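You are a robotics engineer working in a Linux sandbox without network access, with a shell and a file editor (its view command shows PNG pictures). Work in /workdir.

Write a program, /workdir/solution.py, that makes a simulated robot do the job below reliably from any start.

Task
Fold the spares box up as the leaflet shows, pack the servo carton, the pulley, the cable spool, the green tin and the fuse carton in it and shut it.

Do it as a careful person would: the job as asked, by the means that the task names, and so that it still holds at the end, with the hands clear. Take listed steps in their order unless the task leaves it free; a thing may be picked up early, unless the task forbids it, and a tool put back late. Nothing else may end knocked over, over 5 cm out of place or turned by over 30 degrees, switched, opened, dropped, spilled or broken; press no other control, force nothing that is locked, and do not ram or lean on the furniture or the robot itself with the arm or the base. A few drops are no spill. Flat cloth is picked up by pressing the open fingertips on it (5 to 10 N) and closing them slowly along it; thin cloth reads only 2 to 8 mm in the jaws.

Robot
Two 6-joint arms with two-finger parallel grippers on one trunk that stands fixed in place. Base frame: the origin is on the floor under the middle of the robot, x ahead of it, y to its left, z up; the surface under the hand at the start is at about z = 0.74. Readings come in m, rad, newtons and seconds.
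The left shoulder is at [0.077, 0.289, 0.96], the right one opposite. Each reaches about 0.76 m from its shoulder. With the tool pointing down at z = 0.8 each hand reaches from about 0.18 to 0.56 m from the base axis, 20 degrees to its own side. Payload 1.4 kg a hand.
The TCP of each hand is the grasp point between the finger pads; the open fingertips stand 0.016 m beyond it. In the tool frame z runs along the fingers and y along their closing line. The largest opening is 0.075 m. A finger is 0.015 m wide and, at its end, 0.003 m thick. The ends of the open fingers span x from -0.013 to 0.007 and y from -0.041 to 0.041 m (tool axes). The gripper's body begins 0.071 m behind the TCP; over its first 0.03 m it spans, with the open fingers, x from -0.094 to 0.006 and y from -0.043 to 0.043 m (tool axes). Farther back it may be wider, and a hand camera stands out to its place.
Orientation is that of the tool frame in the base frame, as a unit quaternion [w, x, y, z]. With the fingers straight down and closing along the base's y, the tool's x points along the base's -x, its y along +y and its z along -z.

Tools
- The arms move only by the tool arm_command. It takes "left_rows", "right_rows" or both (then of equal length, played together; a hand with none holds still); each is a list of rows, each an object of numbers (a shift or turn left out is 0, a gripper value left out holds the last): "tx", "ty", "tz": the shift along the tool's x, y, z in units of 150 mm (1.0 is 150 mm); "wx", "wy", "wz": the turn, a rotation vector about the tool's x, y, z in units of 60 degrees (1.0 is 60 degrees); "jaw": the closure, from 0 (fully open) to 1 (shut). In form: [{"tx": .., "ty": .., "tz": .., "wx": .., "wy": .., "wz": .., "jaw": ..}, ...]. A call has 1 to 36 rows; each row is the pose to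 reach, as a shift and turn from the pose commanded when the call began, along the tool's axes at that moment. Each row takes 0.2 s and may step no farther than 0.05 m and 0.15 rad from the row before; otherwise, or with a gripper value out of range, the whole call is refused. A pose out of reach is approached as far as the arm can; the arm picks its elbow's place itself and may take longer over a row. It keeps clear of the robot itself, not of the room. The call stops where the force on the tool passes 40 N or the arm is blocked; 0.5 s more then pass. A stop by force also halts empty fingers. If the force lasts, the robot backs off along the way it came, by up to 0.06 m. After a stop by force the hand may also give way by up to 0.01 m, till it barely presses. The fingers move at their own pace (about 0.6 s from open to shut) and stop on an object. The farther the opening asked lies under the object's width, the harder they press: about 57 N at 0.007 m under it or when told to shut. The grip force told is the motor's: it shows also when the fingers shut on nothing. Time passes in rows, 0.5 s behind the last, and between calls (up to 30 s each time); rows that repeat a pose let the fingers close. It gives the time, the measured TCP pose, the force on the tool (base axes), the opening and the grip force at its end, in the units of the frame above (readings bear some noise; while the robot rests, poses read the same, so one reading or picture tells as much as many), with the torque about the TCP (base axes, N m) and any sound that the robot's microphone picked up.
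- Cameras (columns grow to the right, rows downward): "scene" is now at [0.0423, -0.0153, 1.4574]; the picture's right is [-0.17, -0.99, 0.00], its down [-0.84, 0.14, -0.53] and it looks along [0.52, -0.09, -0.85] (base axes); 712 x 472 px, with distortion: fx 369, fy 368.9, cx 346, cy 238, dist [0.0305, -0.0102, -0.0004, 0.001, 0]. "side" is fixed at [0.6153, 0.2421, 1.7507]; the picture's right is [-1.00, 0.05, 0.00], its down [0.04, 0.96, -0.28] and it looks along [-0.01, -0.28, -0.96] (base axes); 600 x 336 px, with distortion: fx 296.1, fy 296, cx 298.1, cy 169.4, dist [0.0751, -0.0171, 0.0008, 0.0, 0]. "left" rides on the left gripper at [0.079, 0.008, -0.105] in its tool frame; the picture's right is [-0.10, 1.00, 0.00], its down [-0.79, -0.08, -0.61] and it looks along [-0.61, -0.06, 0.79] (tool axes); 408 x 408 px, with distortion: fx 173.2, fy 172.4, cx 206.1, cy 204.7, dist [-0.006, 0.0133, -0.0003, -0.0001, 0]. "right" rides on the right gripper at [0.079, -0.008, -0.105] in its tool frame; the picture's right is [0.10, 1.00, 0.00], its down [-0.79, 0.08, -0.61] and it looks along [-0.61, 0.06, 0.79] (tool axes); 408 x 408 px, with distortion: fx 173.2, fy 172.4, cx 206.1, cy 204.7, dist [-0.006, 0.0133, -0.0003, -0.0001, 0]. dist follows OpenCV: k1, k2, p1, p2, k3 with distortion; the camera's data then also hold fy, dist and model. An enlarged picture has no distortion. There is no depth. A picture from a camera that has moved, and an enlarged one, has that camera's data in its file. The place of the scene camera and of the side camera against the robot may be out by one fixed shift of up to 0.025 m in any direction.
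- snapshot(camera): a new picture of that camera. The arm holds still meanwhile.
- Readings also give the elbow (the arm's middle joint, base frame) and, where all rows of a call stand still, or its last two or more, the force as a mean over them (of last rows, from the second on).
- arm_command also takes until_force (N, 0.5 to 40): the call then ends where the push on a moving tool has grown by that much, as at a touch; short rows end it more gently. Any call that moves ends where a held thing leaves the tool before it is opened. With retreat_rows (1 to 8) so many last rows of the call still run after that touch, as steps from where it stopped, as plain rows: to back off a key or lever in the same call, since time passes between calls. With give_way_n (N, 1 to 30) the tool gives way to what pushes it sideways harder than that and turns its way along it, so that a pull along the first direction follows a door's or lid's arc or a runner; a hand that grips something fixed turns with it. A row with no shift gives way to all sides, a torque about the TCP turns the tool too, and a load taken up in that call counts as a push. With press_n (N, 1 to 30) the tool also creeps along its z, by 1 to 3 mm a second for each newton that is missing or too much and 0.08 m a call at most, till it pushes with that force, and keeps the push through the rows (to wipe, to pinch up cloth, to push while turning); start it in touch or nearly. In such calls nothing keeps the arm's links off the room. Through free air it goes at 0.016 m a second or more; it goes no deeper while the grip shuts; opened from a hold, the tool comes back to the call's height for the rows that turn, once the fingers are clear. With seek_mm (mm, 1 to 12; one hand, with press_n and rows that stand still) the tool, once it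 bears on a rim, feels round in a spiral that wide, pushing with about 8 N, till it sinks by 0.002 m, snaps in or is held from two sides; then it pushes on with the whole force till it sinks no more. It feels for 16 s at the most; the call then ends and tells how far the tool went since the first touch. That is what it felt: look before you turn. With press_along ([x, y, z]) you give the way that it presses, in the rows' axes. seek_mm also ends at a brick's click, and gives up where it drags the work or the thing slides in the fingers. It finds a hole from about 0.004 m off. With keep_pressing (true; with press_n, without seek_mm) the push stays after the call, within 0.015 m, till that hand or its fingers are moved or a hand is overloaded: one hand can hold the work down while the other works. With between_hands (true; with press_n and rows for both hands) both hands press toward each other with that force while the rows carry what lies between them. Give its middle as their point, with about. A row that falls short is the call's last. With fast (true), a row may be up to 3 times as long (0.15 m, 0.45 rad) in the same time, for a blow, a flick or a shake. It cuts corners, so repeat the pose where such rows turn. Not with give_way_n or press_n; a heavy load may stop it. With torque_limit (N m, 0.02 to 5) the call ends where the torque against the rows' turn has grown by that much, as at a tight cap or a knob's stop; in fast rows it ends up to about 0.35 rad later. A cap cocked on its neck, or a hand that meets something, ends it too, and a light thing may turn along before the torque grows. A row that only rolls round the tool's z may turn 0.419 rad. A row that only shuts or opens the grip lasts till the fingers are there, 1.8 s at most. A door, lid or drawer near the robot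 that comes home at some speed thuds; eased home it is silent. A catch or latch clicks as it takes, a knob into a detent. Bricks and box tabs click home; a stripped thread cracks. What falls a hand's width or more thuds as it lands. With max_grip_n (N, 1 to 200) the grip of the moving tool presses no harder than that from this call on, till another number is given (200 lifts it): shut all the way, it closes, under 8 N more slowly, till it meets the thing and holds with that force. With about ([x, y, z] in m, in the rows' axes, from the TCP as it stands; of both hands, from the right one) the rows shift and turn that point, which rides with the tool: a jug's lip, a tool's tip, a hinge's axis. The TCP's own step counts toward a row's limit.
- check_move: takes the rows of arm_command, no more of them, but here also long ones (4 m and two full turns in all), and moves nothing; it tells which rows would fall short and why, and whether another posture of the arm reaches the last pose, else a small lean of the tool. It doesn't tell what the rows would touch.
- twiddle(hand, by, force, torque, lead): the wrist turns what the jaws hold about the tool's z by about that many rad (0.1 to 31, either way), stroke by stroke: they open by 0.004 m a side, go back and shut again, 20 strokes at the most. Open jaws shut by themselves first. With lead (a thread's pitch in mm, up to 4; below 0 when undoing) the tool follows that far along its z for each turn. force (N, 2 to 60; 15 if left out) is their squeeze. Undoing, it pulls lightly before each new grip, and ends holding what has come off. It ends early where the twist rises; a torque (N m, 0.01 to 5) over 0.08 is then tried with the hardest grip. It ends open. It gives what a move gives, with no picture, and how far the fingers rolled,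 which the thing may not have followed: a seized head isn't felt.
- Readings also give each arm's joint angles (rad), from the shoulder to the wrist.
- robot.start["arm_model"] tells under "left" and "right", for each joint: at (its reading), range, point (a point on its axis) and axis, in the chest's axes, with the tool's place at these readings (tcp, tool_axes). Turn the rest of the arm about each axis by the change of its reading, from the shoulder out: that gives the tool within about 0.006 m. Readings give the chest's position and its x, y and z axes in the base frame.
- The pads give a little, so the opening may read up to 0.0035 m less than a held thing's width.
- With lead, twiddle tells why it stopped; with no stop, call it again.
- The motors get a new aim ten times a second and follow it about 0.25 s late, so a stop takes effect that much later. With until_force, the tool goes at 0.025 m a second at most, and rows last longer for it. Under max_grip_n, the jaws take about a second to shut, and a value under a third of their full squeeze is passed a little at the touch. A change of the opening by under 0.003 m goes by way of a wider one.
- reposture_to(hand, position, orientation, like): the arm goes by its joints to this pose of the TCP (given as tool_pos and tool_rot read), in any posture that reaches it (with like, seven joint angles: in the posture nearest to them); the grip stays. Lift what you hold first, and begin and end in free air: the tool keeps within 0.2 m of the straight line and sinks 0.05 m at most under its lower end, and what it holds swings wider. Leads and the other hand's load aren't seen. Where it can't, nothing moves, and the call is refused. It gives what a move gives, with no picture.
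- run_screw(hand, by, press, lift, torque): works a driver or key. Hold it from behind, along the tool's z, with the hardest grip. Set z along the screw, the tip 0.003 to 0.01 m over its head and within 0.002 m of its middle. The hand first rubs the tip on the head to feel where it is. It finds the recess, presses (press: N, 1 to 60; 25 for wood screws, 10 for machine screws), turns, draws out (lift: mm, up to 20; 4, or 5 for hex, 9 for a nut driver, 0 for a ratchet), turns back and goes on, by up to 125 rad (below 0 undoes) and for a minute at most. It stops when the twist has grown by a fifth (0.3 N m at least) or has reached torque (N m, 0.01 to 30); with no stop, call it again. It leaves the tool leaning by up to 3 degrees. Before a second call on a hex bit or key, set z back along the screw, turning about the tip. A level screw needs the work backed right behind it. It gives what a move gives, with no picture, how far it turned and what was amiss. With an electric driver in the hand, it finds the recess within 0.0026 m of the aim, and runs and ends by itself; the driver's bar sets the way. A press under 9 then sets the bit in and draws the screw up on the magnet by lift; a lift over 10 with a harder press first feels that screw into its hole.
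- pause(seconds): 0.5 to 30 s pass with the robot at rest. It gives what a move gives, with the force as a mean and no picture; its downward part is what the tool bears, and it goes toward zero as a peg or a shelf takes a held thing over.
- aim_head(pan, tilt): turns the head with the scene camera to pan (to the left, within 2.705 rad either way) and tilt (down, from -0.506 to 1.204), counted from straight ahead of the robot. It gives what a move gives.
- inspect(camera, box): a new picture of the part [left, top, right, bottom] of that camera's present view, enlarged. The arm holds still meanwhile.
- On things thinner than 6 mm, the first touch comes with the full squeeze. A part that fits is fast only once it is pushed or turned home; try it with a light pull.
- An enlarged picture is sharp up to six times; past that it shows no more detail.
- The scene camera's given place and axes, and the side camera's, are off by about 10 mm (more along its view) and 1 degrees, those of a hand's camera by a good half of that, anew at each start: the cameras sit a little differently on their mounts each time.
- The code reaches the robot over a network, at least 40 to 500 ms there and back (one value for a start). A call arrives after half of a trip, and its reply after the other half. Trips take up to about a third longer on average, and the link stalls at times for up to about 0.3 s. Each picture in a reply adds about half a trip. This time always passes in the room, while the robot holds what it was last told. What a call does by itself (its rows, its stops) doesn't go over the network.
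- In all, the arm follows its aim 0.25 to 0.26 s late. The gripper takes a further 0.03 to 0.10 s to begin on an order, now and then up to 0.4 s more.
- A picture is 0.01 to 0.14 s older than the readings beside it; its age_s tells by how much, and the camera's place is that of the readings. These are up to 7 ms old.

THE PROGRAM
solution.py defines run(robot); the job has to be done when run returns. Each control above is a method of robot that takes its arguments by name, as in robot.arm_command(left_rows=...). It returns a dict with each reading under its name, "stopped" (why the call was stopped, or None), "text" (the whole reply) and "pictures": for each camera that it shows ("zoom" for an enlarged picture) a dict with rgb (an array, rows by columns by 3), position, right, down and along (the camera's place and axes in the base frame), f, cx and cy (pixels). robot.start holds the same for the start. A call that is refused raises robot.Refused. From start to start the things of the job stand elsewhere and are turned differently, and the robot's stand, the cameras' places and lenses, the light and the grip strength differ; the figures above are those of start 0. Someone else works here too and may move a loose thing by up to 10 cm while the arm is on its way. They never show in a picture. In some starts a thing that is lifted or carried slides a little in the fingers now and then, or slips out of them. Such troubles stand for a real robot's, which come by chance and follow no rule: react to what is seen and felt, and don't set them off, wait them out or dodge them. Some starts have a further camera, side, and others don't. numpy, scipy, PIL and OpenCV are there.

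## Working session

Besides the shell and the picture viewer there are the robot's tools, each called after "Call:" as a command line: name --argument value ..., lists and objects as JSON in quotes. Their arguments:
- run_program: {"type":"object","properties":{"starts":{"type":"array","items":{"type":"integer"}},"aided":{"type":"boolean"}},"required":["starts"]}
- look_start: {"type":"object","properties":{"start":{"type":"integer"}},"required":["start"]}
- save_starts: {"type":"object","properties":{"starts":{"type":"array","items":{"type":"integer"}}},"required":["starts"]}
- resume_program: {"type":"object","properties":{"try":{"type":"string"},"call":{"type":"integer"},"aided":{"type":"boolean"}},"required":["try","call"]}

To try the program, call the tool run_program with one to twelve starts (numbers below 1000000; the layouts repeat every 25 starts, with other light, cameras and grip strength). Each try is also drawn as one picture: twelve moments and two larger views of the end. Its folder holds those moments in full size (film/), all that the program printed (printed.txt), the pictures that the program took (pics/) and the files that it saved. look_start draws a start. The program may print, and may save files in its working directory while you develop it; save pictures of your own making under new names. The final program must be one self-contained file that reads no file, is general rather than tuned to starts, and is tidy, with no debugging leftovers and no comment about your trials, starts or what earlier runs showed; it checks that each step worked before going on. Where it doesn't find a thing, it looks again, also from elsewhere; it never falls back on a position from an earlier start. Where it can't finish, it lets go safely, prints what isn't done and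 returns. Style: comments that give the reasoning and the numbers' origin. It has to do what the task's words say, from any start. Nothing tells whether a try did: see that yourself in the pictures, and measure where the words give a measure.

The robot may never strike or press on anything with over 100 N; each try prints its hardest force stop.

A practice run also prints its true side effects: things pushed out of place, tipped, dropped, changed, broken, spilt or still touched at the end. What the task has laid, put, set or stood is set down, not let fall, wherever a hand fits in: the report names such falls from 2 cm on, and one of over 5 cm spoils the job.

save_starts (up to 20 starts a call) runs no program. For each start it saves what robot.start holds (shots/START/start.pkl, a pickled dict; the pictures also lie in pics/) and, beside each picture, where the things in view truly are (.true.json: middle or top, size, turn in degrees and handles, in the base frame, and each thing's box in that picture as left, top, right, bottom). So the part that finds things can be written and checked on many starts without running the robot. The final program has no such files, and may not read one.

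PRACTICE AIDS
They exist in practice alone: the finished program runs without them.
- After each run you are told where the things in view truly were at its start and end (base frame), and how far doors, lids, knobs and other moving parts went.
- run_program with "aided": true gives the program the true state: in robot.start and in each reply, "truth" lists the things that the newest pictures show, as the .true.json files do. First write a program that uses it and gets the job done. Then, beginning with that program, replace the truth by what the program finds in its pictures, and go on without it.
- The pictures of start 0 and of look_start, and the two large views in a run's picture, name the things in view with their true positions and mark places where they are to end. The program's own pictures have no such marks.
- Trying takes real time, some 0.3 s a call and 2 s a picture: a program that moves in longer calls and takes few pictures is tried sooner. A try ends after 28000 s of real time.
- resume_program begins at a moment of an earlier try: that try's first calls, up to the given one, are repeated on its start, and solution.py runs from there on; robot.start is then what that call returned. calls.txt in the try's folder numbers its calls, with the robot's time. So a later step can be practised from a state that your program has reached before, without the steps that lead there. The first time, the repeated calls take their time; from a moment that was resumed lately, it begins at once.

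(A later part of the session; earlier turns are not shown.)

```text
The box is folded, packed and shut.

start 316: the program ran to its end; ended at 1452 s after 584 calls; force stops 0; side effects: none; picture: runs/081_start316/film.png
truly, at the start (base frame, m): spares box middle [0.343, 0.111, 0.741], turned -84.0 degrees; servo carton middle [0.406, 0.399, 0.757], turned 139.0 degrees; spares box inside top [0.345, 0.112, 0.743], turned -84.0 degrees; pulley middle [0.334, 0.469, 0.756], turned 139.0 degrees; cable spool middle [0.473, 0.474, 0.756], turned 139.0 degrees; green tin middle [0.412, 0.559, 0.756], turned 139.0 degrees; fuse carton middle [0.526, 0.551, 0.755], turned 139.0 degrees; spares box right front ear middle [0.257, -0.033, 0.741], turned to -0.0 degrees (shut 90.0, open 0.0); spares box right side middle [0.358, -0.022, 0.741], turned to 0.0 degrees (shut 90.0, open 0.0); spares box front wall middle [0.244, 0.1, 0.741], turned to -0.0 degrees (shut 90.0, open 0.0); spares box wall top middle [0.219, 0.098, 0.741], turned to -0.0 degrees (shut 90.0, open 0.0); spares box inner wall middle [0.193, 0.095, 0.741], turned to -0.0 degrees (shut 90.0, open 0.0); spares box right back ear middle [0.456, -0.011, 0.741], turned to 0.0 degrees (shut 90.0, open 0.0); spares box back wall middle [0.442, 0.122, 0.741], turned to -0.0 degrees (shut 90.0, open 0.0); spares box left front ear middle [0.227, 0.233, 0.741], turned to -0.0 degrees (shut 90.0, open 0.0); spares box left side middle [0.328, 0.245, 0.741], turned to 0.0 degrees (shut 90.0, open 0.0)
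truly, at the end (base frame, m): spares box middle [0.409, 0.028, 0.741], turned 162.0 degrees; servo carton middle [0.362, 0.008, 0.756], turned -122.0 degrees; spares box inside top [0.409, 0.027, 0.743], turned 162.0 degrees; pulley middle [0.434, -0.016, 0.755], turned -83.0 degrees; cable spool middle [0.359, 0.077, 0.755], turned 157.0 degrees; green tin middle [0.421, 0.057, 0.755], turned -139.0 degrees; fuse carton middle [0.48, 0.035, 0.754], turned -153.0 degrees; spares box right front ear middle [0.352, 0.123, 0.764], turned to 89.6 degrees (shut 90.0, open 0.0); spares box right side middle [0.303, 0.062, 0.764], turned to 89.5 degrees (shut 90.0, open 0.0); spares box right lid wing middle [0.307, 0.056, 0.767], turned to 94.4 degrees (shut 90.0, open 0.0); spares box wall top middle [0.431, 0.098, 0.787], turned to 89.9 degrees (shut 90.0, open 0.0); spares box front wall middle [0.432, 0.102, 0.764], turned to 89.3 degrees (shut 90.0, open 0.0); spares box inner wall middle [0.43, 0.095, 0.764], turned to 89.2 degrees (shut 90.0, open 0.0); spares box lid flap middle [0.429, 0.09, 0.763], turned to 84.9 degrees (shut 90.0, open 0.0); spares box lid middle [0.407, 0.022, 0.784], turned to 94.7 degrees (shut 90.0, open 0.0); teal t-shirt middle [0.439, -0.674, 0.77]
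truly, parts that move: spares box right front ear turns from 90 (shut) to 0 (open) degrees: -0 at the start, -3.9 to 142.9 on the way, 89.6 at the end; spares box right side turns from 90 (shut) to 0 (open) degrees: 0 at the start, 0 to 136.3 on the way, 89.5 at the end; spares box front wall turns from 90 (shut) to 0 (open) degrees: -0 at the start, -0.2 to 92.8 on the way, 89.3 at the end; spares box wall top turns from 90 (shut) to 0 (open) degrees: -0 at the start, -0.1 to 96.5 on the way, 89.9 at the end; spares box inner wall turns from 90 (shut) to 0 (open) degrees: -0 at the start, -1 to 109.9 on the way, 89.2 at the end; spares box right back ear turns from 90 (shut) to 0 (open) degrees: 0 at the start, -3.8 to 156.2 on the way, 89.4 at the end; spares box back wall turns from 90 (shut) to 0 (open) degrees: -0 at the start, -0.6 to 90.6 on the way, 87.4 at the end; spares box left front ear turns from 90 (shut) to 0 (open) degrees: -0 at the start, -7.1 to 141 on the way, 89.6 at the end
Trying again, since the fingers missed the servo carton.
The box is folded, packed and shut.

start 317: the program ran to its end; ended at 1490 s after 617 calls; force stops 2, the hardest at 40 N; side effects: none; picture: runs/081_start317/film.png
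truly, at the start (base frame, m): spares box middle [0.297, 0.107, 0.741], turned -83.0 degrees; servo carton middle [0.536, 0.485, 0.757], turned -99.0 degrees; spares box inside top [0.299, 0.107, 0.743], turned -83.0 degrees; pulley middle [0.516, 0.387, 0.756], turned -99.0 degrees; cable spool middle [0.438, 0.503, 0.756], turned -99.0 degrees; green tin middle [0.397, 0.406, 0.756], turned -99.0 degrees; fuse carton middle [0.345, 0.507, 0.755], turned -99.0 degrees; spares box right side middle [0.314, -0.026, 0.741], turned to 0.0 degrees (shut 90.0, open 0.0); spares box right front ear middle [0.213, -0.039, 0.741], turned to -0.0 degrees (shut 90.0, open 0.0); spares box front wall middle [0.198, 0.094, 0.741], turned to -0.0 degrees (shut 90.0, open 0.0); spares box right back ear middle [0.412, -0.013, 0.741], turned to 0.0 degrees (shut 90.0, open 0.0); spares box wall top middle [0.173, 0.091, 0.741], turned to -0.0 degrees (shut 90.0, open 0.0); spares box inner wall middle [0.148, 0.087, 0.741], turned to -0.0 degrees (shut 90.0, open 0.0); spares box back wall middle [0.395, 0.12, 0.741], turned to -0.0 degrees (shut 90.0, open 0.0); spares box right lid wing middle [0.507, 0.009, 0.741], turned to 0.0 degrees (shut 90.0, open 0.0); spares box left side middle [0.279, 0.24, 0.741], turned to 0.0 degrees (shut 90.0, open 0.0)
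truly, at the end (base frame, m): spares box middle [0.487, 0.104, 0.741], turned 162.0 degrees; servo carton middle [0.443, 0.081, 0.756], turned 177.0 degrees; spares box inside top [0.486, 0.102, 0.743], turned 162.0 degrees; pulley middle [0.51, 0.058, 0.755], turned -113.0 degrees; cable spool middle [0.437, 0.151, 0.755], turned -83.0 degrees; green tin middle [0.497, 0.13, 0.755], turned -139.0 degrees; fuse carton middle [0.554, 0.108, 0.754], turned -152.0 degrees; spares box right side middle [0.381, 0.138, 0.764], turned to 89.7 degrees (shut 90.0, open 0.0); spares box right front ear middle [0.43, 0.199, 0.764], turned to 89.6 degrees (shut 90.0, open 0.0); spares box right lid wing middle [0.386, 0.131, 0.766], turned to 99.6 degrees (shut 90.0, open 0.0); spares box right back ear middle [0.382, 0.061, 0.764], turned to 89.8 degrees (shut 90.0, open 0.0); spares box wall top middle [0.509, 0.174, 0.787], turned to 88.6 degrees (shut 90.0, open 0.0); spares tray middle [0.435, 0.453, 0.746], turned -99.0 degrees; yellow duster middle [0.508, -0.4, 0.756]; spares box front wall middle [0.51, 0.177, 0.764], turned to 89.3 degrees (shut 90.0, open 0.0); spares box inner wall middle [0.508, 0.17, 0.765], turned to 90.5 degrees (shut 90.0, open 0.0)
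truly, parts that move: spares box right side turns from 90 (shut) to 0 (open) degrees: 0 at the start, 0 to 134.6 on the way, 89.7 at the end; spares box right front ear turns from 90 (shut) to 0 (open) degrees: -0 at the start, -0.8 to 140.2 on the way, 89.6 at the end; spares box front wall turns from 90 (shut) to 0 (open) degrees: -0 at the start, -0.2 to 94.5 on the way, 89.3 at the end; spares box right back ear turns from 90 (shut) to 0 (open) degrees: 0 at the start, -0.8 to 164.2 on the way, 89.8 at the end; spares box wall top turns from 90 (shut) to 0 (open) degrees: -0 at the start, -0 to 98.1 on the way, 88.6 at the end; spares box inner wall turns from 90 (shut) to 0 (open) degrees: -0 at the start, -0.9 to 109.6 on the way, 90.5 at the end; spares box back wall turns from 90 (shut) to 0 (open) degrees: -0 at the start, -1 to 90.6 on the way, 87.5 at the end; spares box right lid wing turns from 90 (shut) to 0 (open) degrees: 0 at the start, 0 to 167 on the way, 99.6 at the end
Trying again, since the left side would not fold.
The box is folded, packed and shut.

start 318: the program ran to its end; ended at 1580 s after 576 calls; force stops 0; side effects: none; picture: runs/081_start318/film.png
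truly, at the start (base frame, m): spares box middle [0.395, -0.195, 0.741], turned -89.0 degrees; servo carton middle [0.52, 0.086, 0.757], turned 168.0 degrees; spares box inside top [0.397, -0.195, 0.743], turned -89.0 degrees; pulley middle [0.423, 0.112, 0.756], turned 168.0 degrees; cable spool middle [0.543, 0.183, 0.756], turned 168.0 degrees; green tin middle [0.448, 0.229, 0.756], turned 168.0 degrees; fuse carton middle [0.553, 0.276, 0.755], turned 168.0 degrees; spares box left front ear middle [0.292, -0.063, 0.741], turned to -0.0 degrees (shut 90.0, open 0.0); spares box left side middle [0.394, -0.061, 0.741], turned to 0.0 degrees (shut 90.0, open 0.0); spares box front wall middle [0.296, -0.197, 0.741], turned to -0.0 degrees (shut 90.0, open 0.0); spares box wall top middle [0.27, -0.197, 0.741], turned to -0.0 degrees (shut 90.0, open 0.0); spares box inner wall middle [0.245, -0.197, 0.741], turned to 0.0 degrees (shut 90.0, open 0.0); spares box left back ear middle [0.492, -0.06, 0.741], turned to 0.0 degrees (shut 90.0, open 0.0); spares box back wall middle [0.495, -0.194, 0.741], turned to -0.0 degrees (shut 90.0, open 0.0); spares box right front ear middle [0.295, -0.331, 0.741], turned to -0.0 degrees (shut 90.0, open 0.0); spares box right side middle [0.397, -0.33, 0.741], turned to 0.0 degrees (shut 90.0, open 0.0)
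truly, at the end (base frame, m): spares box middle [0.371, -0.089, 0.741], turned -179.0 degrees; servo carton middle [0.335, -0.128, 0.756], turned -178.0 degrees; spares box inside top [0.371, -0.09, 0.743], turned -179.0 degrees; pulley middle [0.408, -0.124, 0.755], turned 72.0 degrees; cable spool middle [0.305, -0.064, 0.755], turned -132.0 degrees; green tin middle [0.373, -0.064, 0.755], turned 122.0 degrees; fuse carton middle [0.434, -0.061, 0.754], turned 106.0 degrees; spares tray middle [0.493, 0.188, 0.746], turned 168.0 degrees; spares box right front ear middle [0.286, -0.017, 0.764], turned to 89.6 degrees (shut 90.0, open 0.0); spares box wall top middle [0.369, -0.015, 0.787], turned to 84.9 degrees (shut 90.0, open 0.0); spares box right back ear middle [0.286, -0.164, 0.764], turned to 89.5 degrees (shut 90.0, open 0.0); yellow duster middle [0.507, -0.651, 0.756]; spares box front wall middle [0.369, -0.012, 0.764], turned to 89.4 degrees (shut 90.0, open 0.0); spares box inner wall middle [0.369, -0.019, 0.765], turned to 94.2 degrees (shut 90.0, open 0.0); wash dish middle [0.511, -0.649, 0.753], turned -90.0 degrees; spares box lid flap middle [0.369, -0.024, 0.763], turned to 84.8 degrees (shut 90.0, open 0.0)
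truly, parts that move: spares box left front ear turns from 90 (shut) to 0 (open) degrees: -0 at the start, -6.3 to 145.2 on the way, 89.6 at the end; spares box left side turns from 90 (shut) to 0 (open) degrees: 0 at the start, 0 to 137.5 on the way, 90.2 at the end; spares box front wall turns from 90 (shut) to 0 (open) degrees: -0 at the start, -0.2 to 91.9 on the way, 89.4 at the end; spares box wall top turns from 90 (shut) to 0 (open) degrees: -0 at the start, -0 to 97.6 on the way, 84.9 at the end; spares box inner wall turns from 90 (shut) to 0 (open) degrees: 0 at the start, -1 to 109 on the way, 94.2 at the end; spares box left back ear turns from 90 (shut) to 0 (open) degrees: 0 at the start, -6.3 to 153.5 on the way, 89.4 at the end; spares box back wall turns from 90 (shut) to 0 (open) degrees: -0 at the start, -0.6 to 90.6 on the way, 87.4 at the end; spares box right front ear turns from 90 (shut) to 0 (open) degrees: -0 at the start, -4.2 to 138.2 on the way, 89.6 at the end
The box is folded, packed and shut.

start 319: the program ran to its end; ended at 1845 s after 788 calls; force stops 4, the hardest at 40 N; side effects: none; picture: runs/081_start319/film.png
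truly, at the start (base frame, m): spares box middle [0.32, -0.228, 0.741], turned -123.0 degrees; servo carton middle [0.458, -0.008, 0.757], turned 67.0 degrees; spares box inside top [0.322, -0.229, 0.743], turned -123.0 degrees; pulley middle [0.501, 0.082, 0.756], turned 67.0 degrees; cable spool middle [0.549, -0.049, 0.756], turned 67.0 degrees; green tin middle [0.612, 0.035, 0.756], turned 67.0 degrees; fuse carton middle [0.638, -0.076, 0.755], turned 67.0 degrees; spares box back wall middle [0.404, -0.282, 0.741], turned to -0.0 degrees (shut 90.0, open 0.0); spares box front wall middle [0.237, -0.174, 0.741], turned to -0.0 degrees (shut 90.0, open 0.0); spares box wall top middle [0.216, -0.159, 0.741], turned to -0.0 degrees (shut 90.0, open 0.0); spares box right side middle [0.247, -0.34, 0.741], turned to 0.0 degrees (shut 90.0, open 0.0); spares box left side middle [0.394, -0.116, 0.741], turned to 0.0 degrees (shut 90.0, open 0.0); spares box inner wall middle [0.194, -0.146, 0.741], turned to 0.0 degrees (shut 90.0, open 0.0); spares box right back ear middle [0.33, -0.394, 0.741], turned to 0.0 degrees (shut 90.0, open 0.0); spares box right front ear middle [0.162, -0.285, 0.741], turned to -0.0 degrees (shut 90.0, open 0.0); spares box left back ear middle [0.476, -0.17, 0.741], turned to 0.0 degrees (shut 90.0, open 0.0)
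truly, at the end (base frame, m): spares box middle [0.357, -0.259, 0.741], turned 179.0 degrees; servo carton middle [0.319, -0.293, 0.756], turned -1.0 degrees; spares box inside top [0.357, -0.261, 0.743], turned 179.0 degrees; pulley middle [0.393, -0.293, 0.755], turned 66.0 degrees; cable spool middle [0.295, -0.229, 0.755], turned 81.0 degrees; green tin middle [0.36, -0.231, 0.755], turned 115.0 degrees; fuse carton middle [0.421, -0.229, 0.754], turned 44.0 degrees; spares box right back ear middle [0.27, -0.331, 0.764], turned to 89.4 degrees (shut 90.0, open 0.0); spares box back wall middle [0.356, -0.337, 0.764], turned to 87.4 degrees (shut 90.0, open 0.0); spares box right lid wing middle [0.252, -0.263, 0.766], turned to 96.9 degrees (shut 90.0, open 0.0); spares box right side middle [0.245, -0.258, 0.764], turned to 89.6 degrees (shut 90.0, open 0.0); spares box lid middle [0.357, -0.266, 0.783], turned to 95.0 degrees (shut 90.0, open 0.0); spares box left back ear middle [0.442, -0.334, 0.764], turned to 89.4 degrees (shut 90.0, open 0.0); yellow duster middle [0.04, -0.677, 0.756]; wash dish middle [0.044, -0.679, 0.753], turned -135.0 degrees; spares box right front ear middle [0.275, -0.185, 0.764], turned to 89.6 degrees (shut 90.0, open 0.0)
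truly, parts that move: spares box back wall turns from 90 (shut) to 0 (open) degrees: -0 at the start, -1.1 to 90.7 on the way, 87.4 at the end; spares box front wall turns from 90 (shut) to 0 (open) degrees: -0 at the start, -0.2 to 93.1 on the way, 89.3 at the end; spares box wall top turns from 90 (shut) to 0 (open) degrees: -0 at the start, -0.1 to 98.2 on the way, 89.2 at the end; spares box right side turns from 90 (shut) to 0 (open) degrees: 0 at the start, 0 to 139.3 on the way, 89.6 at the end; spares box left side turns from 90 (shut) to 0 (open) degrees: 0 at the start, 0 to 136.9 on the way, 90.3 at the end; spares box inner wall turns from 90 (shut) to 0 (open) degrees: 0 at the start, -1.1 to 102.4 on the way, 89.9 at the end; spares box right back ear turns from 90 (shut) to 0 (open) degrees: 0 at the start, -10.1 to 163.2 on the way, 89.4 at the end; spares box right front ear turns from 90 (shut) to 0 (open) degrees: -0 at the start, -10.1 to 134.8 on the way, 89.6 at the end
Trying again, since the right side would not fold.
Trying again, since no hand can get at the front.
Trying again, since no hand can get at the front.
Trying again, since no hand can get at the front.
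Trying again, since the flap would not fold.
The box is folded, packed and shut.

start 320: the program ran to its end; ended at 1630 s after 705 calls; force stops 1, the hardest at 40 N; side effects: none; picture: runs/081_start320/film.png
truly, at the start (base frame, m): spares box middle [0.328, -0.139, 0.741], turned -125.0 degrees; servo carton middle [0.602, -0.025, 0.757], turned 127.0 degrees; spares box inside top [0.329, -0.14, 0.743], turned -125.0 degrees; pulley middle [0.546, 0.058, 0.756], turned 127.0 degrees; cable spool middle [0.683, 0.033, 0.756], turned 127.0 degrees; green tin middle [0.643, 0.13, 0.756], turned 127.0 degrees; fuse carton middle [0.752, 0.096, 0.755], turned 127.0 degrees; spares box front wall middle [0.247, -0.081, 0.741], turned to -0.0 degrees (shut 90.0, open 0.0); spares box left front ear middle [0.323, 0.029, 0.741], turned to -0.0 degrees (shut 90.0, open 0.0); spares box wall top middle [0.226, -0.066, 0.741], turned to -0.0 degrees (shut 90.0, open 0.0); spares box inner wall middle [0.205, -0.051, 0.741], turned to 0.0 degrees (shut 90.0, open 0.0); spares box back wall middle [0.408, -0.196, 0.741], turned to -0.0 degrees (shut 90.0, open 0.0); spares box left side middle [0.406, -0.03, 0.741], turned to 0.0 degrees (shut 90.0, open 0.0); spares box right side middle [0.25, -0.248, 0.741], turned to 0.0 degrees (shut 90.0, open 0.0); spares box right front ear middle [0.167, -0.189, 0.741], turned to -0.0 degrees (shut 90.0, open 0.0); spares box left back ear middle [0.486, -0.087, 0.741], turned to 0.0 degrees (shut 90.0, open 0.0)
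truly, at the end (base frame, m): spares box middle [0.309, -0.183, 0.741], turned 178.0 degrees; servo carton middle [0.27, -0.211, 0.756], turned -106.0 degrees; spares box inside top [0.309, -0.184, 0.743], turned 178.0 degrees; pulley middle [0.344, -0.217, 0.755], turned -97.0 degrees; cable spool middle [0.238, -0.147, 0.755], turned -112.0 degrees; green tin middle [0.31, -0.152, 0.755], turned 138.0 degrees; fuse carton middle [0.374, -0.158, 0.754], turned 103.0 degrees; yellow duster middle [0.111, -0.607, 0.756]; wash dish middle [0.114, -0.608, 0.753], turned -135.0 degrees; spares box right back ear middle [0.22, -0.253, 0.764], turned to 89.4 degrees (shut 90.0, open 0.0); spares box back wall middle [0.306, -0.26, 0.764], turned to 87.4 degrees (shut 90.0, open 0.0); spares box left back ear middle [0.392, -0.259, 0.764], turned to 89.4 degrees (shut 90.0, open 0.0); spares box lid middle [0.309, -0.19, 0.783], turned to 95.2 degrees (shut 90.0, open 0.0); spares box right lid wing middle [0.204, -0.184, 0.766], turned to 97.8 degrees (shut 90.0, open 0.0); red cloth middle [0.271, -0.765, 0.754]; wash dish middle [0.271, -0.765, 0.753], turned -135.0 degrees
truly, parts that move: spares box front wall turns from 90 (shut) to 0 (open) degrees: -0 at the start, -0.2 to 91.7 on the way, 89.4 at the end; spares box left front ear turns from 90 (shut) to 0 (open) degrees: -0 at the start, -7.3 to 142.5 on the way, 89.6 at the end; spares box wall top turns from 90 (shut) to 0 (open) degrees: -0 at the start, -0 to 93.4 on the way, 84.4 at the end; spares box inner wall turns from 90 (shut) to 0 (open) degrees: 0 at the start, -1.1 to 110.1 on the way, 94.7 at the end; spares box back wall turns from 90 (shut) to 0 (open) degrees: -0 at the start, -0.2 to 90.7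 on the way, 87.4 at the end; spares box left side turns from 90 (shut) to 0 (open) degrees: 0 at the start, 0 to 138 on the way, 90.5 at the end; spares box right side turns from 90 (shut) to 0 (open) degrees: 0 at the start, 0 to 136.3 on the way, 89.7 at the end; spares box right front ear turns from 90 (shut) to 0 (open) degrees: -0 at the start, -3.9 to 145.7 on the way, 89.6 at the end
Trying again, since the left side would not fold.
Trying again, since the left side would not fold.
Trying again, since no hand can get at the lid.
The box is folded, packed and shut.

start 321: the program ran to its end; ended at 1436 s after 617 calls; force stops 1, the hardest at 40 N; side effects: none; picture: runs/081_start321/film.png
truly, at the start (base frame, m): spares box middle [0.27, -0.206, 0.741], turned -168.0 degrees; servo carton middle [0.623, 0.125, 0.757], turned -41.0 degrees; spares box inside top [0.271, -0.208, 0.743], turned -168.0 degrees; pulley middle [0.695, 0.056, 0.756], turned -41.0 degrees; cable spool middle [0.555, 0.051, 0.756], turned -41.0 degrees; green tin middle [0.616, -0.035, 0.756], turned -41.0 degrees; fuse carton middle [0.502, -0.026, 0.755], turned -41.0 degrees; spares box left side middle [0.401, -0.177, 0.741], turned to 0.0 degrees (shut 90.0, open 0.0); spares box left front ear middle [0.379, -0.078, 0.741], turned to -0.0 degrees (shut 90.0, open 0.0); spares box front wall middle [0.249, -0.109, 0.741], turned to -0.0 degrees (shut 90.0, open 0.0); spares box left back ear middle [0.422, -0.274, 0.741], turned to 0.0 degrees (shut 90.0, open 0.0); spares box wall top middle [0.243, -0.084, 0.741], turned to -0.0 degrees (shut 90.0, open 0.0); spares box back wall middle [0.292, -0.303, 0.741], turned to -0.0 degrees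 (shut 90.0, open 0.0); spares box inner wall middle [0.238, -0.059, 0.741], turned to 0.0 degrees (shut 90.0, open 0.0); spares box left lid wing middle [0.434, -0.371, 0.741], turned to 0.0 degrees (shut 90.0, open 0.0); spares box right side middle [0.139, -0.235, 0.741], turned to 0.0 degrees (shut 90.0, open 0.0)
truly, at the end (base frame, m): spares box middle [0.314, -0.182, 0.741], turned 179.0 degrees; servo carton middle [0.275, -0.209, 0.756], turned 162.0 degrees; spares box inside top [0.314, -0.183, 0.743], turned 179.0 degrees; pulley middle [0.351, -0.207, 0.755], turned -94.0 degrees; cable spool middle [0.251, -0.154, 0.755], turned 58.0 degrees; green tin middle [0.317, -0.155, 0.755], turned 38.0 degrees; fuse carton middle [0.38, -0.154, 0.754], turned -122.0 degrees; spares box right back ear middle [0.226, -0.253, 0.764], turned to 89.4 degrees (shut 90.0, open 0.0); spares box back wall middle [0.312, -0.259, 0.764], turned to 87.3 degrees (shut 90.0, open 0.0); yellow duster middle [0.04, -0.677, 0.756]; wash dish middle [0.044, -0.679, 0.753], turned -135.0 degrees; spares box left back ear middle [0.398, -0.257, 0.764], turned to 89.4 degrees (shut 90.0, open 0.0); spares box lid middle [0.314, -0.189, 0.784], turned to 94.4 degrees (shut 90.0, open 0.0); spares box right lid wing middle [0.209, -0.184, 0.767], turned to 96.6 degrees (shut 90.0, open 0.0); spares box right side middle [0.202, -0.179, 0.764], turned to 89.5 degrees (shut 90.0, open 0.0); spares box left lid wing middle [0.419, -0.188, 0.767], turned to 95.5 degrees (shut 90.0, open 0.0)
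truly, parts that move: spares box left side turns from 90 (shut) to 0 (open) degrees: 0 at the start, 0 to 134.2 on the way, 90.4 at the end; spares box left front ear turns from 90 (shut) to 0 (open) degrees: -0 at the start, -0.2 to 133.3 on the way, 89.6 at the end; spares box front wall turns from 90 (shut) to 0 (open) degrees: -0 at the start, -7.4 to 93.2 on the way, 89.3 at the end; spares box left back ear turns from 90 (shut) to 0 (open) degrees: 0 at the start, -0.4 to 154.2 on the way, 89.4 at the end; spares box wall top turns from 90 (shut) to 0 (open) degrees: -0 at the start, -0 to 98.3 on the way, 89.5 at the end; spares box back wall turns from 90 (shut) to 0 (open) degrees: -0 at the start, -0.3 to 90.6 on the way, 87.3 at the end; spares box inner wall turns from 90 (shut) to 0 (open) degrees: 0 at the start, -0.9 to 102.1 on the way, 89.6 at the end; spares box left lid wing turns from 90 (shut) to 0 (open) degrees: 0 at the start, 0 to 161.3 on the way, 95.5 at the end
Trying again, since the left front ear jammed.
The box is folded, packed and shut.

start 322: the program ran to its end; ended at 1476 s after 589 calls; force stops 0; side effects: none; picture: runs/081_start322/film.png
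truly, at the start (base frame, m): spares box middle [0.397, -0.171, 0.741], turned -51.0 degrees; servo carton middle [0.365, 0.161, 0.757], turned 109.0 degrees; spares box inside top [0.398, -0.17, 0.743], turned -51.0 degrees; pulley middle [0.337, 0.258, 0.756], turned 109.0 degrees; cable spool middle [0.46, 0.192, 0.756], turned 109.0 degrees; green tin middle [0.451, 0.296, 0.756], turned 109.0 degrees; fuse carton middle [0.545, 0.231, 0.755], turned 109.0 degrees; spares box left side middle [0.313, -0.066, 0.741], turned to 0.0 degrees (shut 90.0, open 0.0); spares box left front ear middle [0.233, -0.13, 0.741], turned to -0.0 degrees (shut 90.0, open 0.0); spares tray middle [0.439, 0.237, 0.746], turned 109.0 degrees; spares box left back ear middle [0.39, -0.005, 0.741], turned to 0.0 degrees (shut 90.0, open 0.0); spares box front wall middle [0.319, -0.233, 0.741], turned to -0.0 degrees (shut 90.0, open 0.0); spares box wall top middle [0.299, -0.249, 0.741], turned to -0.0 degrees (shut 90.0, open 0.0); spares box back wall middle [0.474, -0.109, 0.741], turned to -0.0 degrees (shut 90.0, open 0.0); spares box inner wall middle [0.279, -0.265, 0.741], turned to 0.0 degrees (shut 90.0, open 0.0); spares box left lid wing middle [0.472, 0.049, 0.741], turned to 0.0 degrees (shut 90.0, open 0.0)
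truly, at the end (base frame, m): spares box middle [0.339, -0.064, 0.741], turned -180.0 degrees; servo carton middle [0.305, -0.101, 0.756], turned -165.0 degrees; spares box inside top [0.339, -0.066, 0.743], turned -180.0 degrees; pulley middle [0.375, -0.097, 0.755], turned 158.0 degrees; cable spool middle [0.275, -0.033, 0.755], turned -177.0 degrees; green tin middle [0.341, -0.037, 0.755], turned 65.0 degrees; fuse carton middle [0.405, -0.038, 0.754], turned 47.0 degrees; spares tray middle [0.439, 0.237, 0.746], turned 109.0 degrees; spares box wall top middle [0.339, 0.009, 0.787], turned to 88.9 degrees (shut 90.0, open 0.0); spares box right front ear middle [0.256, 0.009, 0.764], turned to 89.6 degrees (shut 90.0, open 0.0); spares box front wall middle [0.339, 0.012, 0.764], turned to 89.4 degrees (shut 90.0, open 0.0); spares box inner wall middle [0.339, 0.005, 0.765], turned to 90.1 degrees (shut 90.0, open 0.0); spares box lid flap middle [0.339, 0.001, 0.762], turned to 84.4 degrees (shut 90.0, open 0.0); spares box left front ear middle [0.422, 0.009, 0.763], turned to 89.6 degrees (shut 90.0, open 0.0); yellow duster middle [0.508, -0.65, 0.756]; wash dish middle [0.511, -0.649, 0.753], turned -90.0 degrees
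truly, parts that move: spares box left side turns from 90 (shut) to 0 (open) degrees: 0 at the start, 0 to 134.4 on the way, 91 at the end; spares box left front ear turns from 90 (shut) to 0 (open) degrees: -0 at the start, -0.6 to 141.6 on the way, 89.6 at the end; spares box left back ear turns from 90 (shut) to 0 (open) degrees: 0 at the start, -0.4 to 160.7 on the way, 89.4 at the end; spares box front wall turns from 90 (shut) to 0 (open) degrees: -0 at the start, -0.1 to 95.5 on the way, 89.4 at the end; spares box wall top turns from 90 (shut) to 0 (open) degrees: -0 at the start, -0.1 to 98.9 on the way, 88.9 at the end; spares box back wall turns from 90 (shut) to 0 (open) degrees: -0 at the start, -0.1 to 90.6 on the way, 87.4 at the end; spares box inner wall turns from 90 (shut) to 0 (open) degrees: 0 at the start, -1 to 110 on the way, 90.1 at the end; spares box left lid wing turns from 90 (shut) to 0 (open) degrees: 0 at the start, 0 to 161.8 on the way, 96.2 at the end
Trying again, since the left back ear jammed.
The box is folded, packed and shut.

start 323: the program ran to its end; ended at 1655 s after 656 calls; force stops 1, the hardest at 40 N; side effects: none; picture: runs/081_start323/film.png
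truly, at the start (base frame, m): spares box middle [0.245, -0.237, 0.741], turned -137.0 degrees; servo carton middle [0.552, -0.017, 0.757], turned 151.0 degrees; spares box inside top [0.246, -0.239, 0.743], turned -137.0 degrees; pulley middle [0.467, 0.036, 0.756], turned 151.0 degrees; cable spool middle [0.602, 0.069, 0.756], turned 151.0 degrees; green tin middle [0.526, 0.141, 0.756], turned 151.0 degrees; fuse carton middle [0.639, 0.155, 0.755], turned 151.0 degrees; spares box left side middle [0.343, -0.146, 0.741], turned to 0.0 degrees (shut 90.0, open 0.0); spares box left back ear middle [0.41, -0.219, 0.741], turned to 0.0 degrees (shut 90.0, open 0.0); spares box left front ear middle [0.274, -0.072, 0.741], turned to -0.0 degrees (shut 90.0, open 0.0); spares box back wall middle [0.312, -0.31, 0.741], turned to -0.0 degrees (shut 90.0, open 0.0); spares box left lid wing middle [0.469, -0.297, 0.741], turned to 0.0 degrees (shut 90.0, open 0.0); spares box front wall middle [0.177, -0.164, 0.741], turned to -0.0 degrees (shut 90.0, open 0.0); spares box wall top middle [0.16, -0.145, 0.741], turned to -0.0 degrees (shut 90.0, open 0.0); spares box lid middle [0.376, -0.379, 0.741], turned to 0.0 degrees (shut 90.0, open 0.0); spares box inner wall middle [0.142, -0.127, 0.741], turned to 0.0 degrees (shut 90.0, open 0.0)
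truly, at the end (base frame, m): spares box middle [0.331, -0.172, 0.741], turned -179.0 degrees; servo carton middle [0.293, -0.204, 0.756], turned 166.0 degrees; spares box inside top [0.331, -0.174, 0.743], turned -179.0 degrees; pulley middle [0.369, -0.205, 0.755], turned -9.0 degrees; cable spool middle [0.263, -0.139, 0.755], turned -108.0 degrees; green tin middle [0.333, -0.138, 0.755], turned -139.0 degrees; fuse carton middle [0.394, -0.141, 0.754], turned 105.0 degrees; spares box right back ear middle [0.246, -0.247, 0.764], turned to 89.4 degrees (shut 90.0, open 0.0); spares box back wall middle [0.332, -0.25, 0.764], turned to 87.4 degrees (shut 90.0, open 0.0); box leaflet middle [0.562, -0.551, 0.873], turned -135.0 degrees; spares box left back ear middle [0.418, -0.244, 0.764], turned to 89.4 degrees (shut 90.0, open 0.0); spares box right lid wing middle [0.226, -0.178, 0.767], turned to 98.0 degrees (shut 90.0, open 0.0); spares box lid middle [0.331, -0.179, 0.784], turned to 94.9 degrees (shut 90.0, open 0.0); yellow duster middle [0.04, -0.677, 0.756]; spares box right side middle [0.219, -0.174, 0.764], turned to 89.6 degrees (shut 90.0, open 0.0); wash dish middle [0.044, -0.679, 0.753], turned -135.0 degrees
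truly, parts that move: spares box left side turns from 90 (shut) to 0 (open) degrees: 0 at the start, 0 to 138.1 on the way, 90.6 at the end; spares box left back ear turns from 90 (shut) to 0 (open) degrees: 0 at the start, -7.7 to 156.3 on the way, 89.4 at the end; spares box left front ear turns from 90 (shut) to 0 (open) degrees: -0 at the start, -7.7 to 149.6 on the way, 89.6 at the end; spares box back wall turns from 90 (shut) to 0 (open) degrees: -0 at the start, -0.3 to 90.6 on the way, 87.4 at the end; spares box left lid wing turns from 90 (shut) to 0 (open) degrees: 0 at the start, 0 to 158.9 on the way, 94.6 at the end; spares box front wall turns from 90 (shut) to 0 (open) degrees: -0 at the start, -2.8 to 89.9 on the way, 89.4 at the end; spares box wall top turns from 90 (shut) to 0 (open) degrees: -0 at the start, -0 to 97.4 on the way, 86.1 at the end; spares box lid turns from 90 (shut) to 0 (open) degrees: 0 at the start, -0.7 to 94.9 on the way, 94.9 at the end
Trying again, since the top would not fold.
The box is folded, packed and shut.

start 324: the program ran to its end; ended at 1435 s after 618 calls; force stops 1, the hardest at 40 N; side effects: none; picture: runs/081_start324/film.png
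truly, at the start (base frame, m): spares box middle [0.363, -0.142, 0.741], turned -175.0 degrees; servo carton middle [0.675, 0.04, 0.757], turned -154.0 degrees; spares box inside top [0.363, -0.144, 0.743], turned -175.0 degrees; pulley middle [0.582, 0.001, 0.756], turned -154.0 degrees; cable spool middle [0.632, 0.131, 0.756], turned -154.0 degrees; green tin middle [0.53, 0.109, 0.756], turned -154.0 degrees; fuse carton middle [0.583, 0.21, 0.755], turned -154.0 degrees; spares box back wall middle [0.372, -0.241, 0.741], turned to -0.0 degrees (shut 90.0, open 0.0); spares box right side middle [0.229, -0.154, 0.741], turned to 0.0 degrees (shut 90.0, open 0.0); spares box right back ear middle [0.238, -0.252, 0.741], turned to 0.0 degrees (shut 90.0, open 0.0); spares box front wall middle [0.354, -0.043, 0.741], turned to -0.0 degrees (shut 90.0, open 0.0); spares box lid middle [0.38, -0.334, 0.741], turned to 0.0 degrees (shut 90.0, open 0.0); spares box left side middle [0.497, -0.13, 0.741], turned to 0.0 degrees (shut 90.0, open 0.0); spares box left back ear middle [0.505, -0.228, 0.741], turned to 0.0 degrees (shut 90.0, open 0.0); spares box wall top middle [0.352, -0.017, 0.741], turned to -0.0 degrees (shut 90.0, open 0.0); spares box right front ear middle [0.221, -0.052, 0.741], turned to -0.0 degrees (shut 90.0, open 0.0)
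truly, at the end (base frame, m): spares box middle [0.404, -0.187, 0.741], turned 161.0 degrees; servo carton middle [0.362, -0.206, 0.756], turned 175.0 degrees; spares box inside top [0.403, -0.188, 0.743], turned 161.0 degrees; pulley middle [0.431, -0.229, 0.755], turned -57.0 degrees; cable spool middle [0.357, -0.139, 0.755], turned -53.0 degrees; green tin middle [0.414, -0.16, 0.755], turned -13.0 degrees; fuse carton middle [0.474, -0.182, 0.754], turned -155.0 degrees; yellow duster middle [0.111, -0.607, 0.756]; wash dish middle [0.114, -0.608, 0.753], turned -135.0 degrees; spares box right back ear middle [0.298, -0.227, 0.764], turned to 89.4 degrees (shut 90.0, open 0.0); spares box back wall middle [0.378, -0.26, 0.764], turned to 87.4 degrees (shut 90.0, open 0.0); red cloth middle [0.271, -0.765, 0.754]; spares box left back ear middle [0.46, -0.285, 0.764], turned to 89.4 degrees (shut 90.0, open 0.0); wash dish middle [0.271, -0.765, 0.753], turned -135.0 degrees; spares box lid middle [0.401, -0.193, 0.783], turned to 95.1 degrees (shut 90.0, open 0.0); spares box right lid wing middle [0.303, -0.156, 0.766], turned to 96.7 degrees (shut 90.0, open 0.0)
truly, parts that move: spares box back wall turns from 90 (shut) to 0 (open) degrees: -0 at the start, -0.1 to 90.6 on the way, 87.4 at the end; spares box right side turns from 90 (shut) to 0 (open) degrees: 0 at the start, 0 to 137.9 on the way, 89.7 at the end; spares box right back ear turns from 90 (shut) to 0 (open) degrees: 0 at the start, -7.2 to 161.8 on the way, 89.4 at the end; spares box front wall turns from 90 (shut) to 0 (open) degrees: -0 at the start, -0.2 to 92.6 on the way, 89.4 at the end; spares box lid turns from 90 (shut) to 0 (open) degrees: 0 at the start, -0.6 to 95.1 on the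 way, 95.1 at the end; spares box left side turns from 90 (shut) to 0 (open) degrees: 0 at the start, 0 to 135.7 on the way, 90.1 at the end; spares box left back ear turns from 90 (shut) to 0 (open) degrees: 0 at the start, -2.7 to 162.6 on the way, 89.4 at the end; spares box wall top turns from 90 (shut) to 0 (open) degrees: -0 at the start, -0 to 98.2 on the way, 91.8 at the end
The box is folded, packed and shut.
```

```bash
cd /workdir/dev; cat > ends.py <<'E'
import glob,sys,cv2,numpy as np
ims=[]
for d in sorted(glob.glob(f'/workdir/runs/{sys.argv[1]}_*')):
    f=sorted(glob.glob(d+'/film/*'))
    f=[x for x in f if 'end' not in x.split('/')[-1]][-1]
    im=cv2.imread(f);h,w=im.shape[:2];im=cv2.resize(im[int(.15*h):int(.9*h),int(.1*w):],(480,266))
    cv2.putText(im,d[-3:],(5,22),0,.7,(255,255,255),2);ims.append(im)
while len(ims)%3:ims.append(ims[0]*0)
cv2.imwrite('a.png',np.vstack([np.hstack(ims[i:i+3]) for i in range(0,len(ims),3)]))
E
ls ../runs/081_start313/film; python3 ends.py 081
```

```text
00_0s.png
01_34s.png
02_84s.png
03_124s.png
04_220s.png
05_369s.png
06_564s.png
07_737s.png
08_910s.png
09_1069s.png
10_1328s.png
11_1583s.png
```

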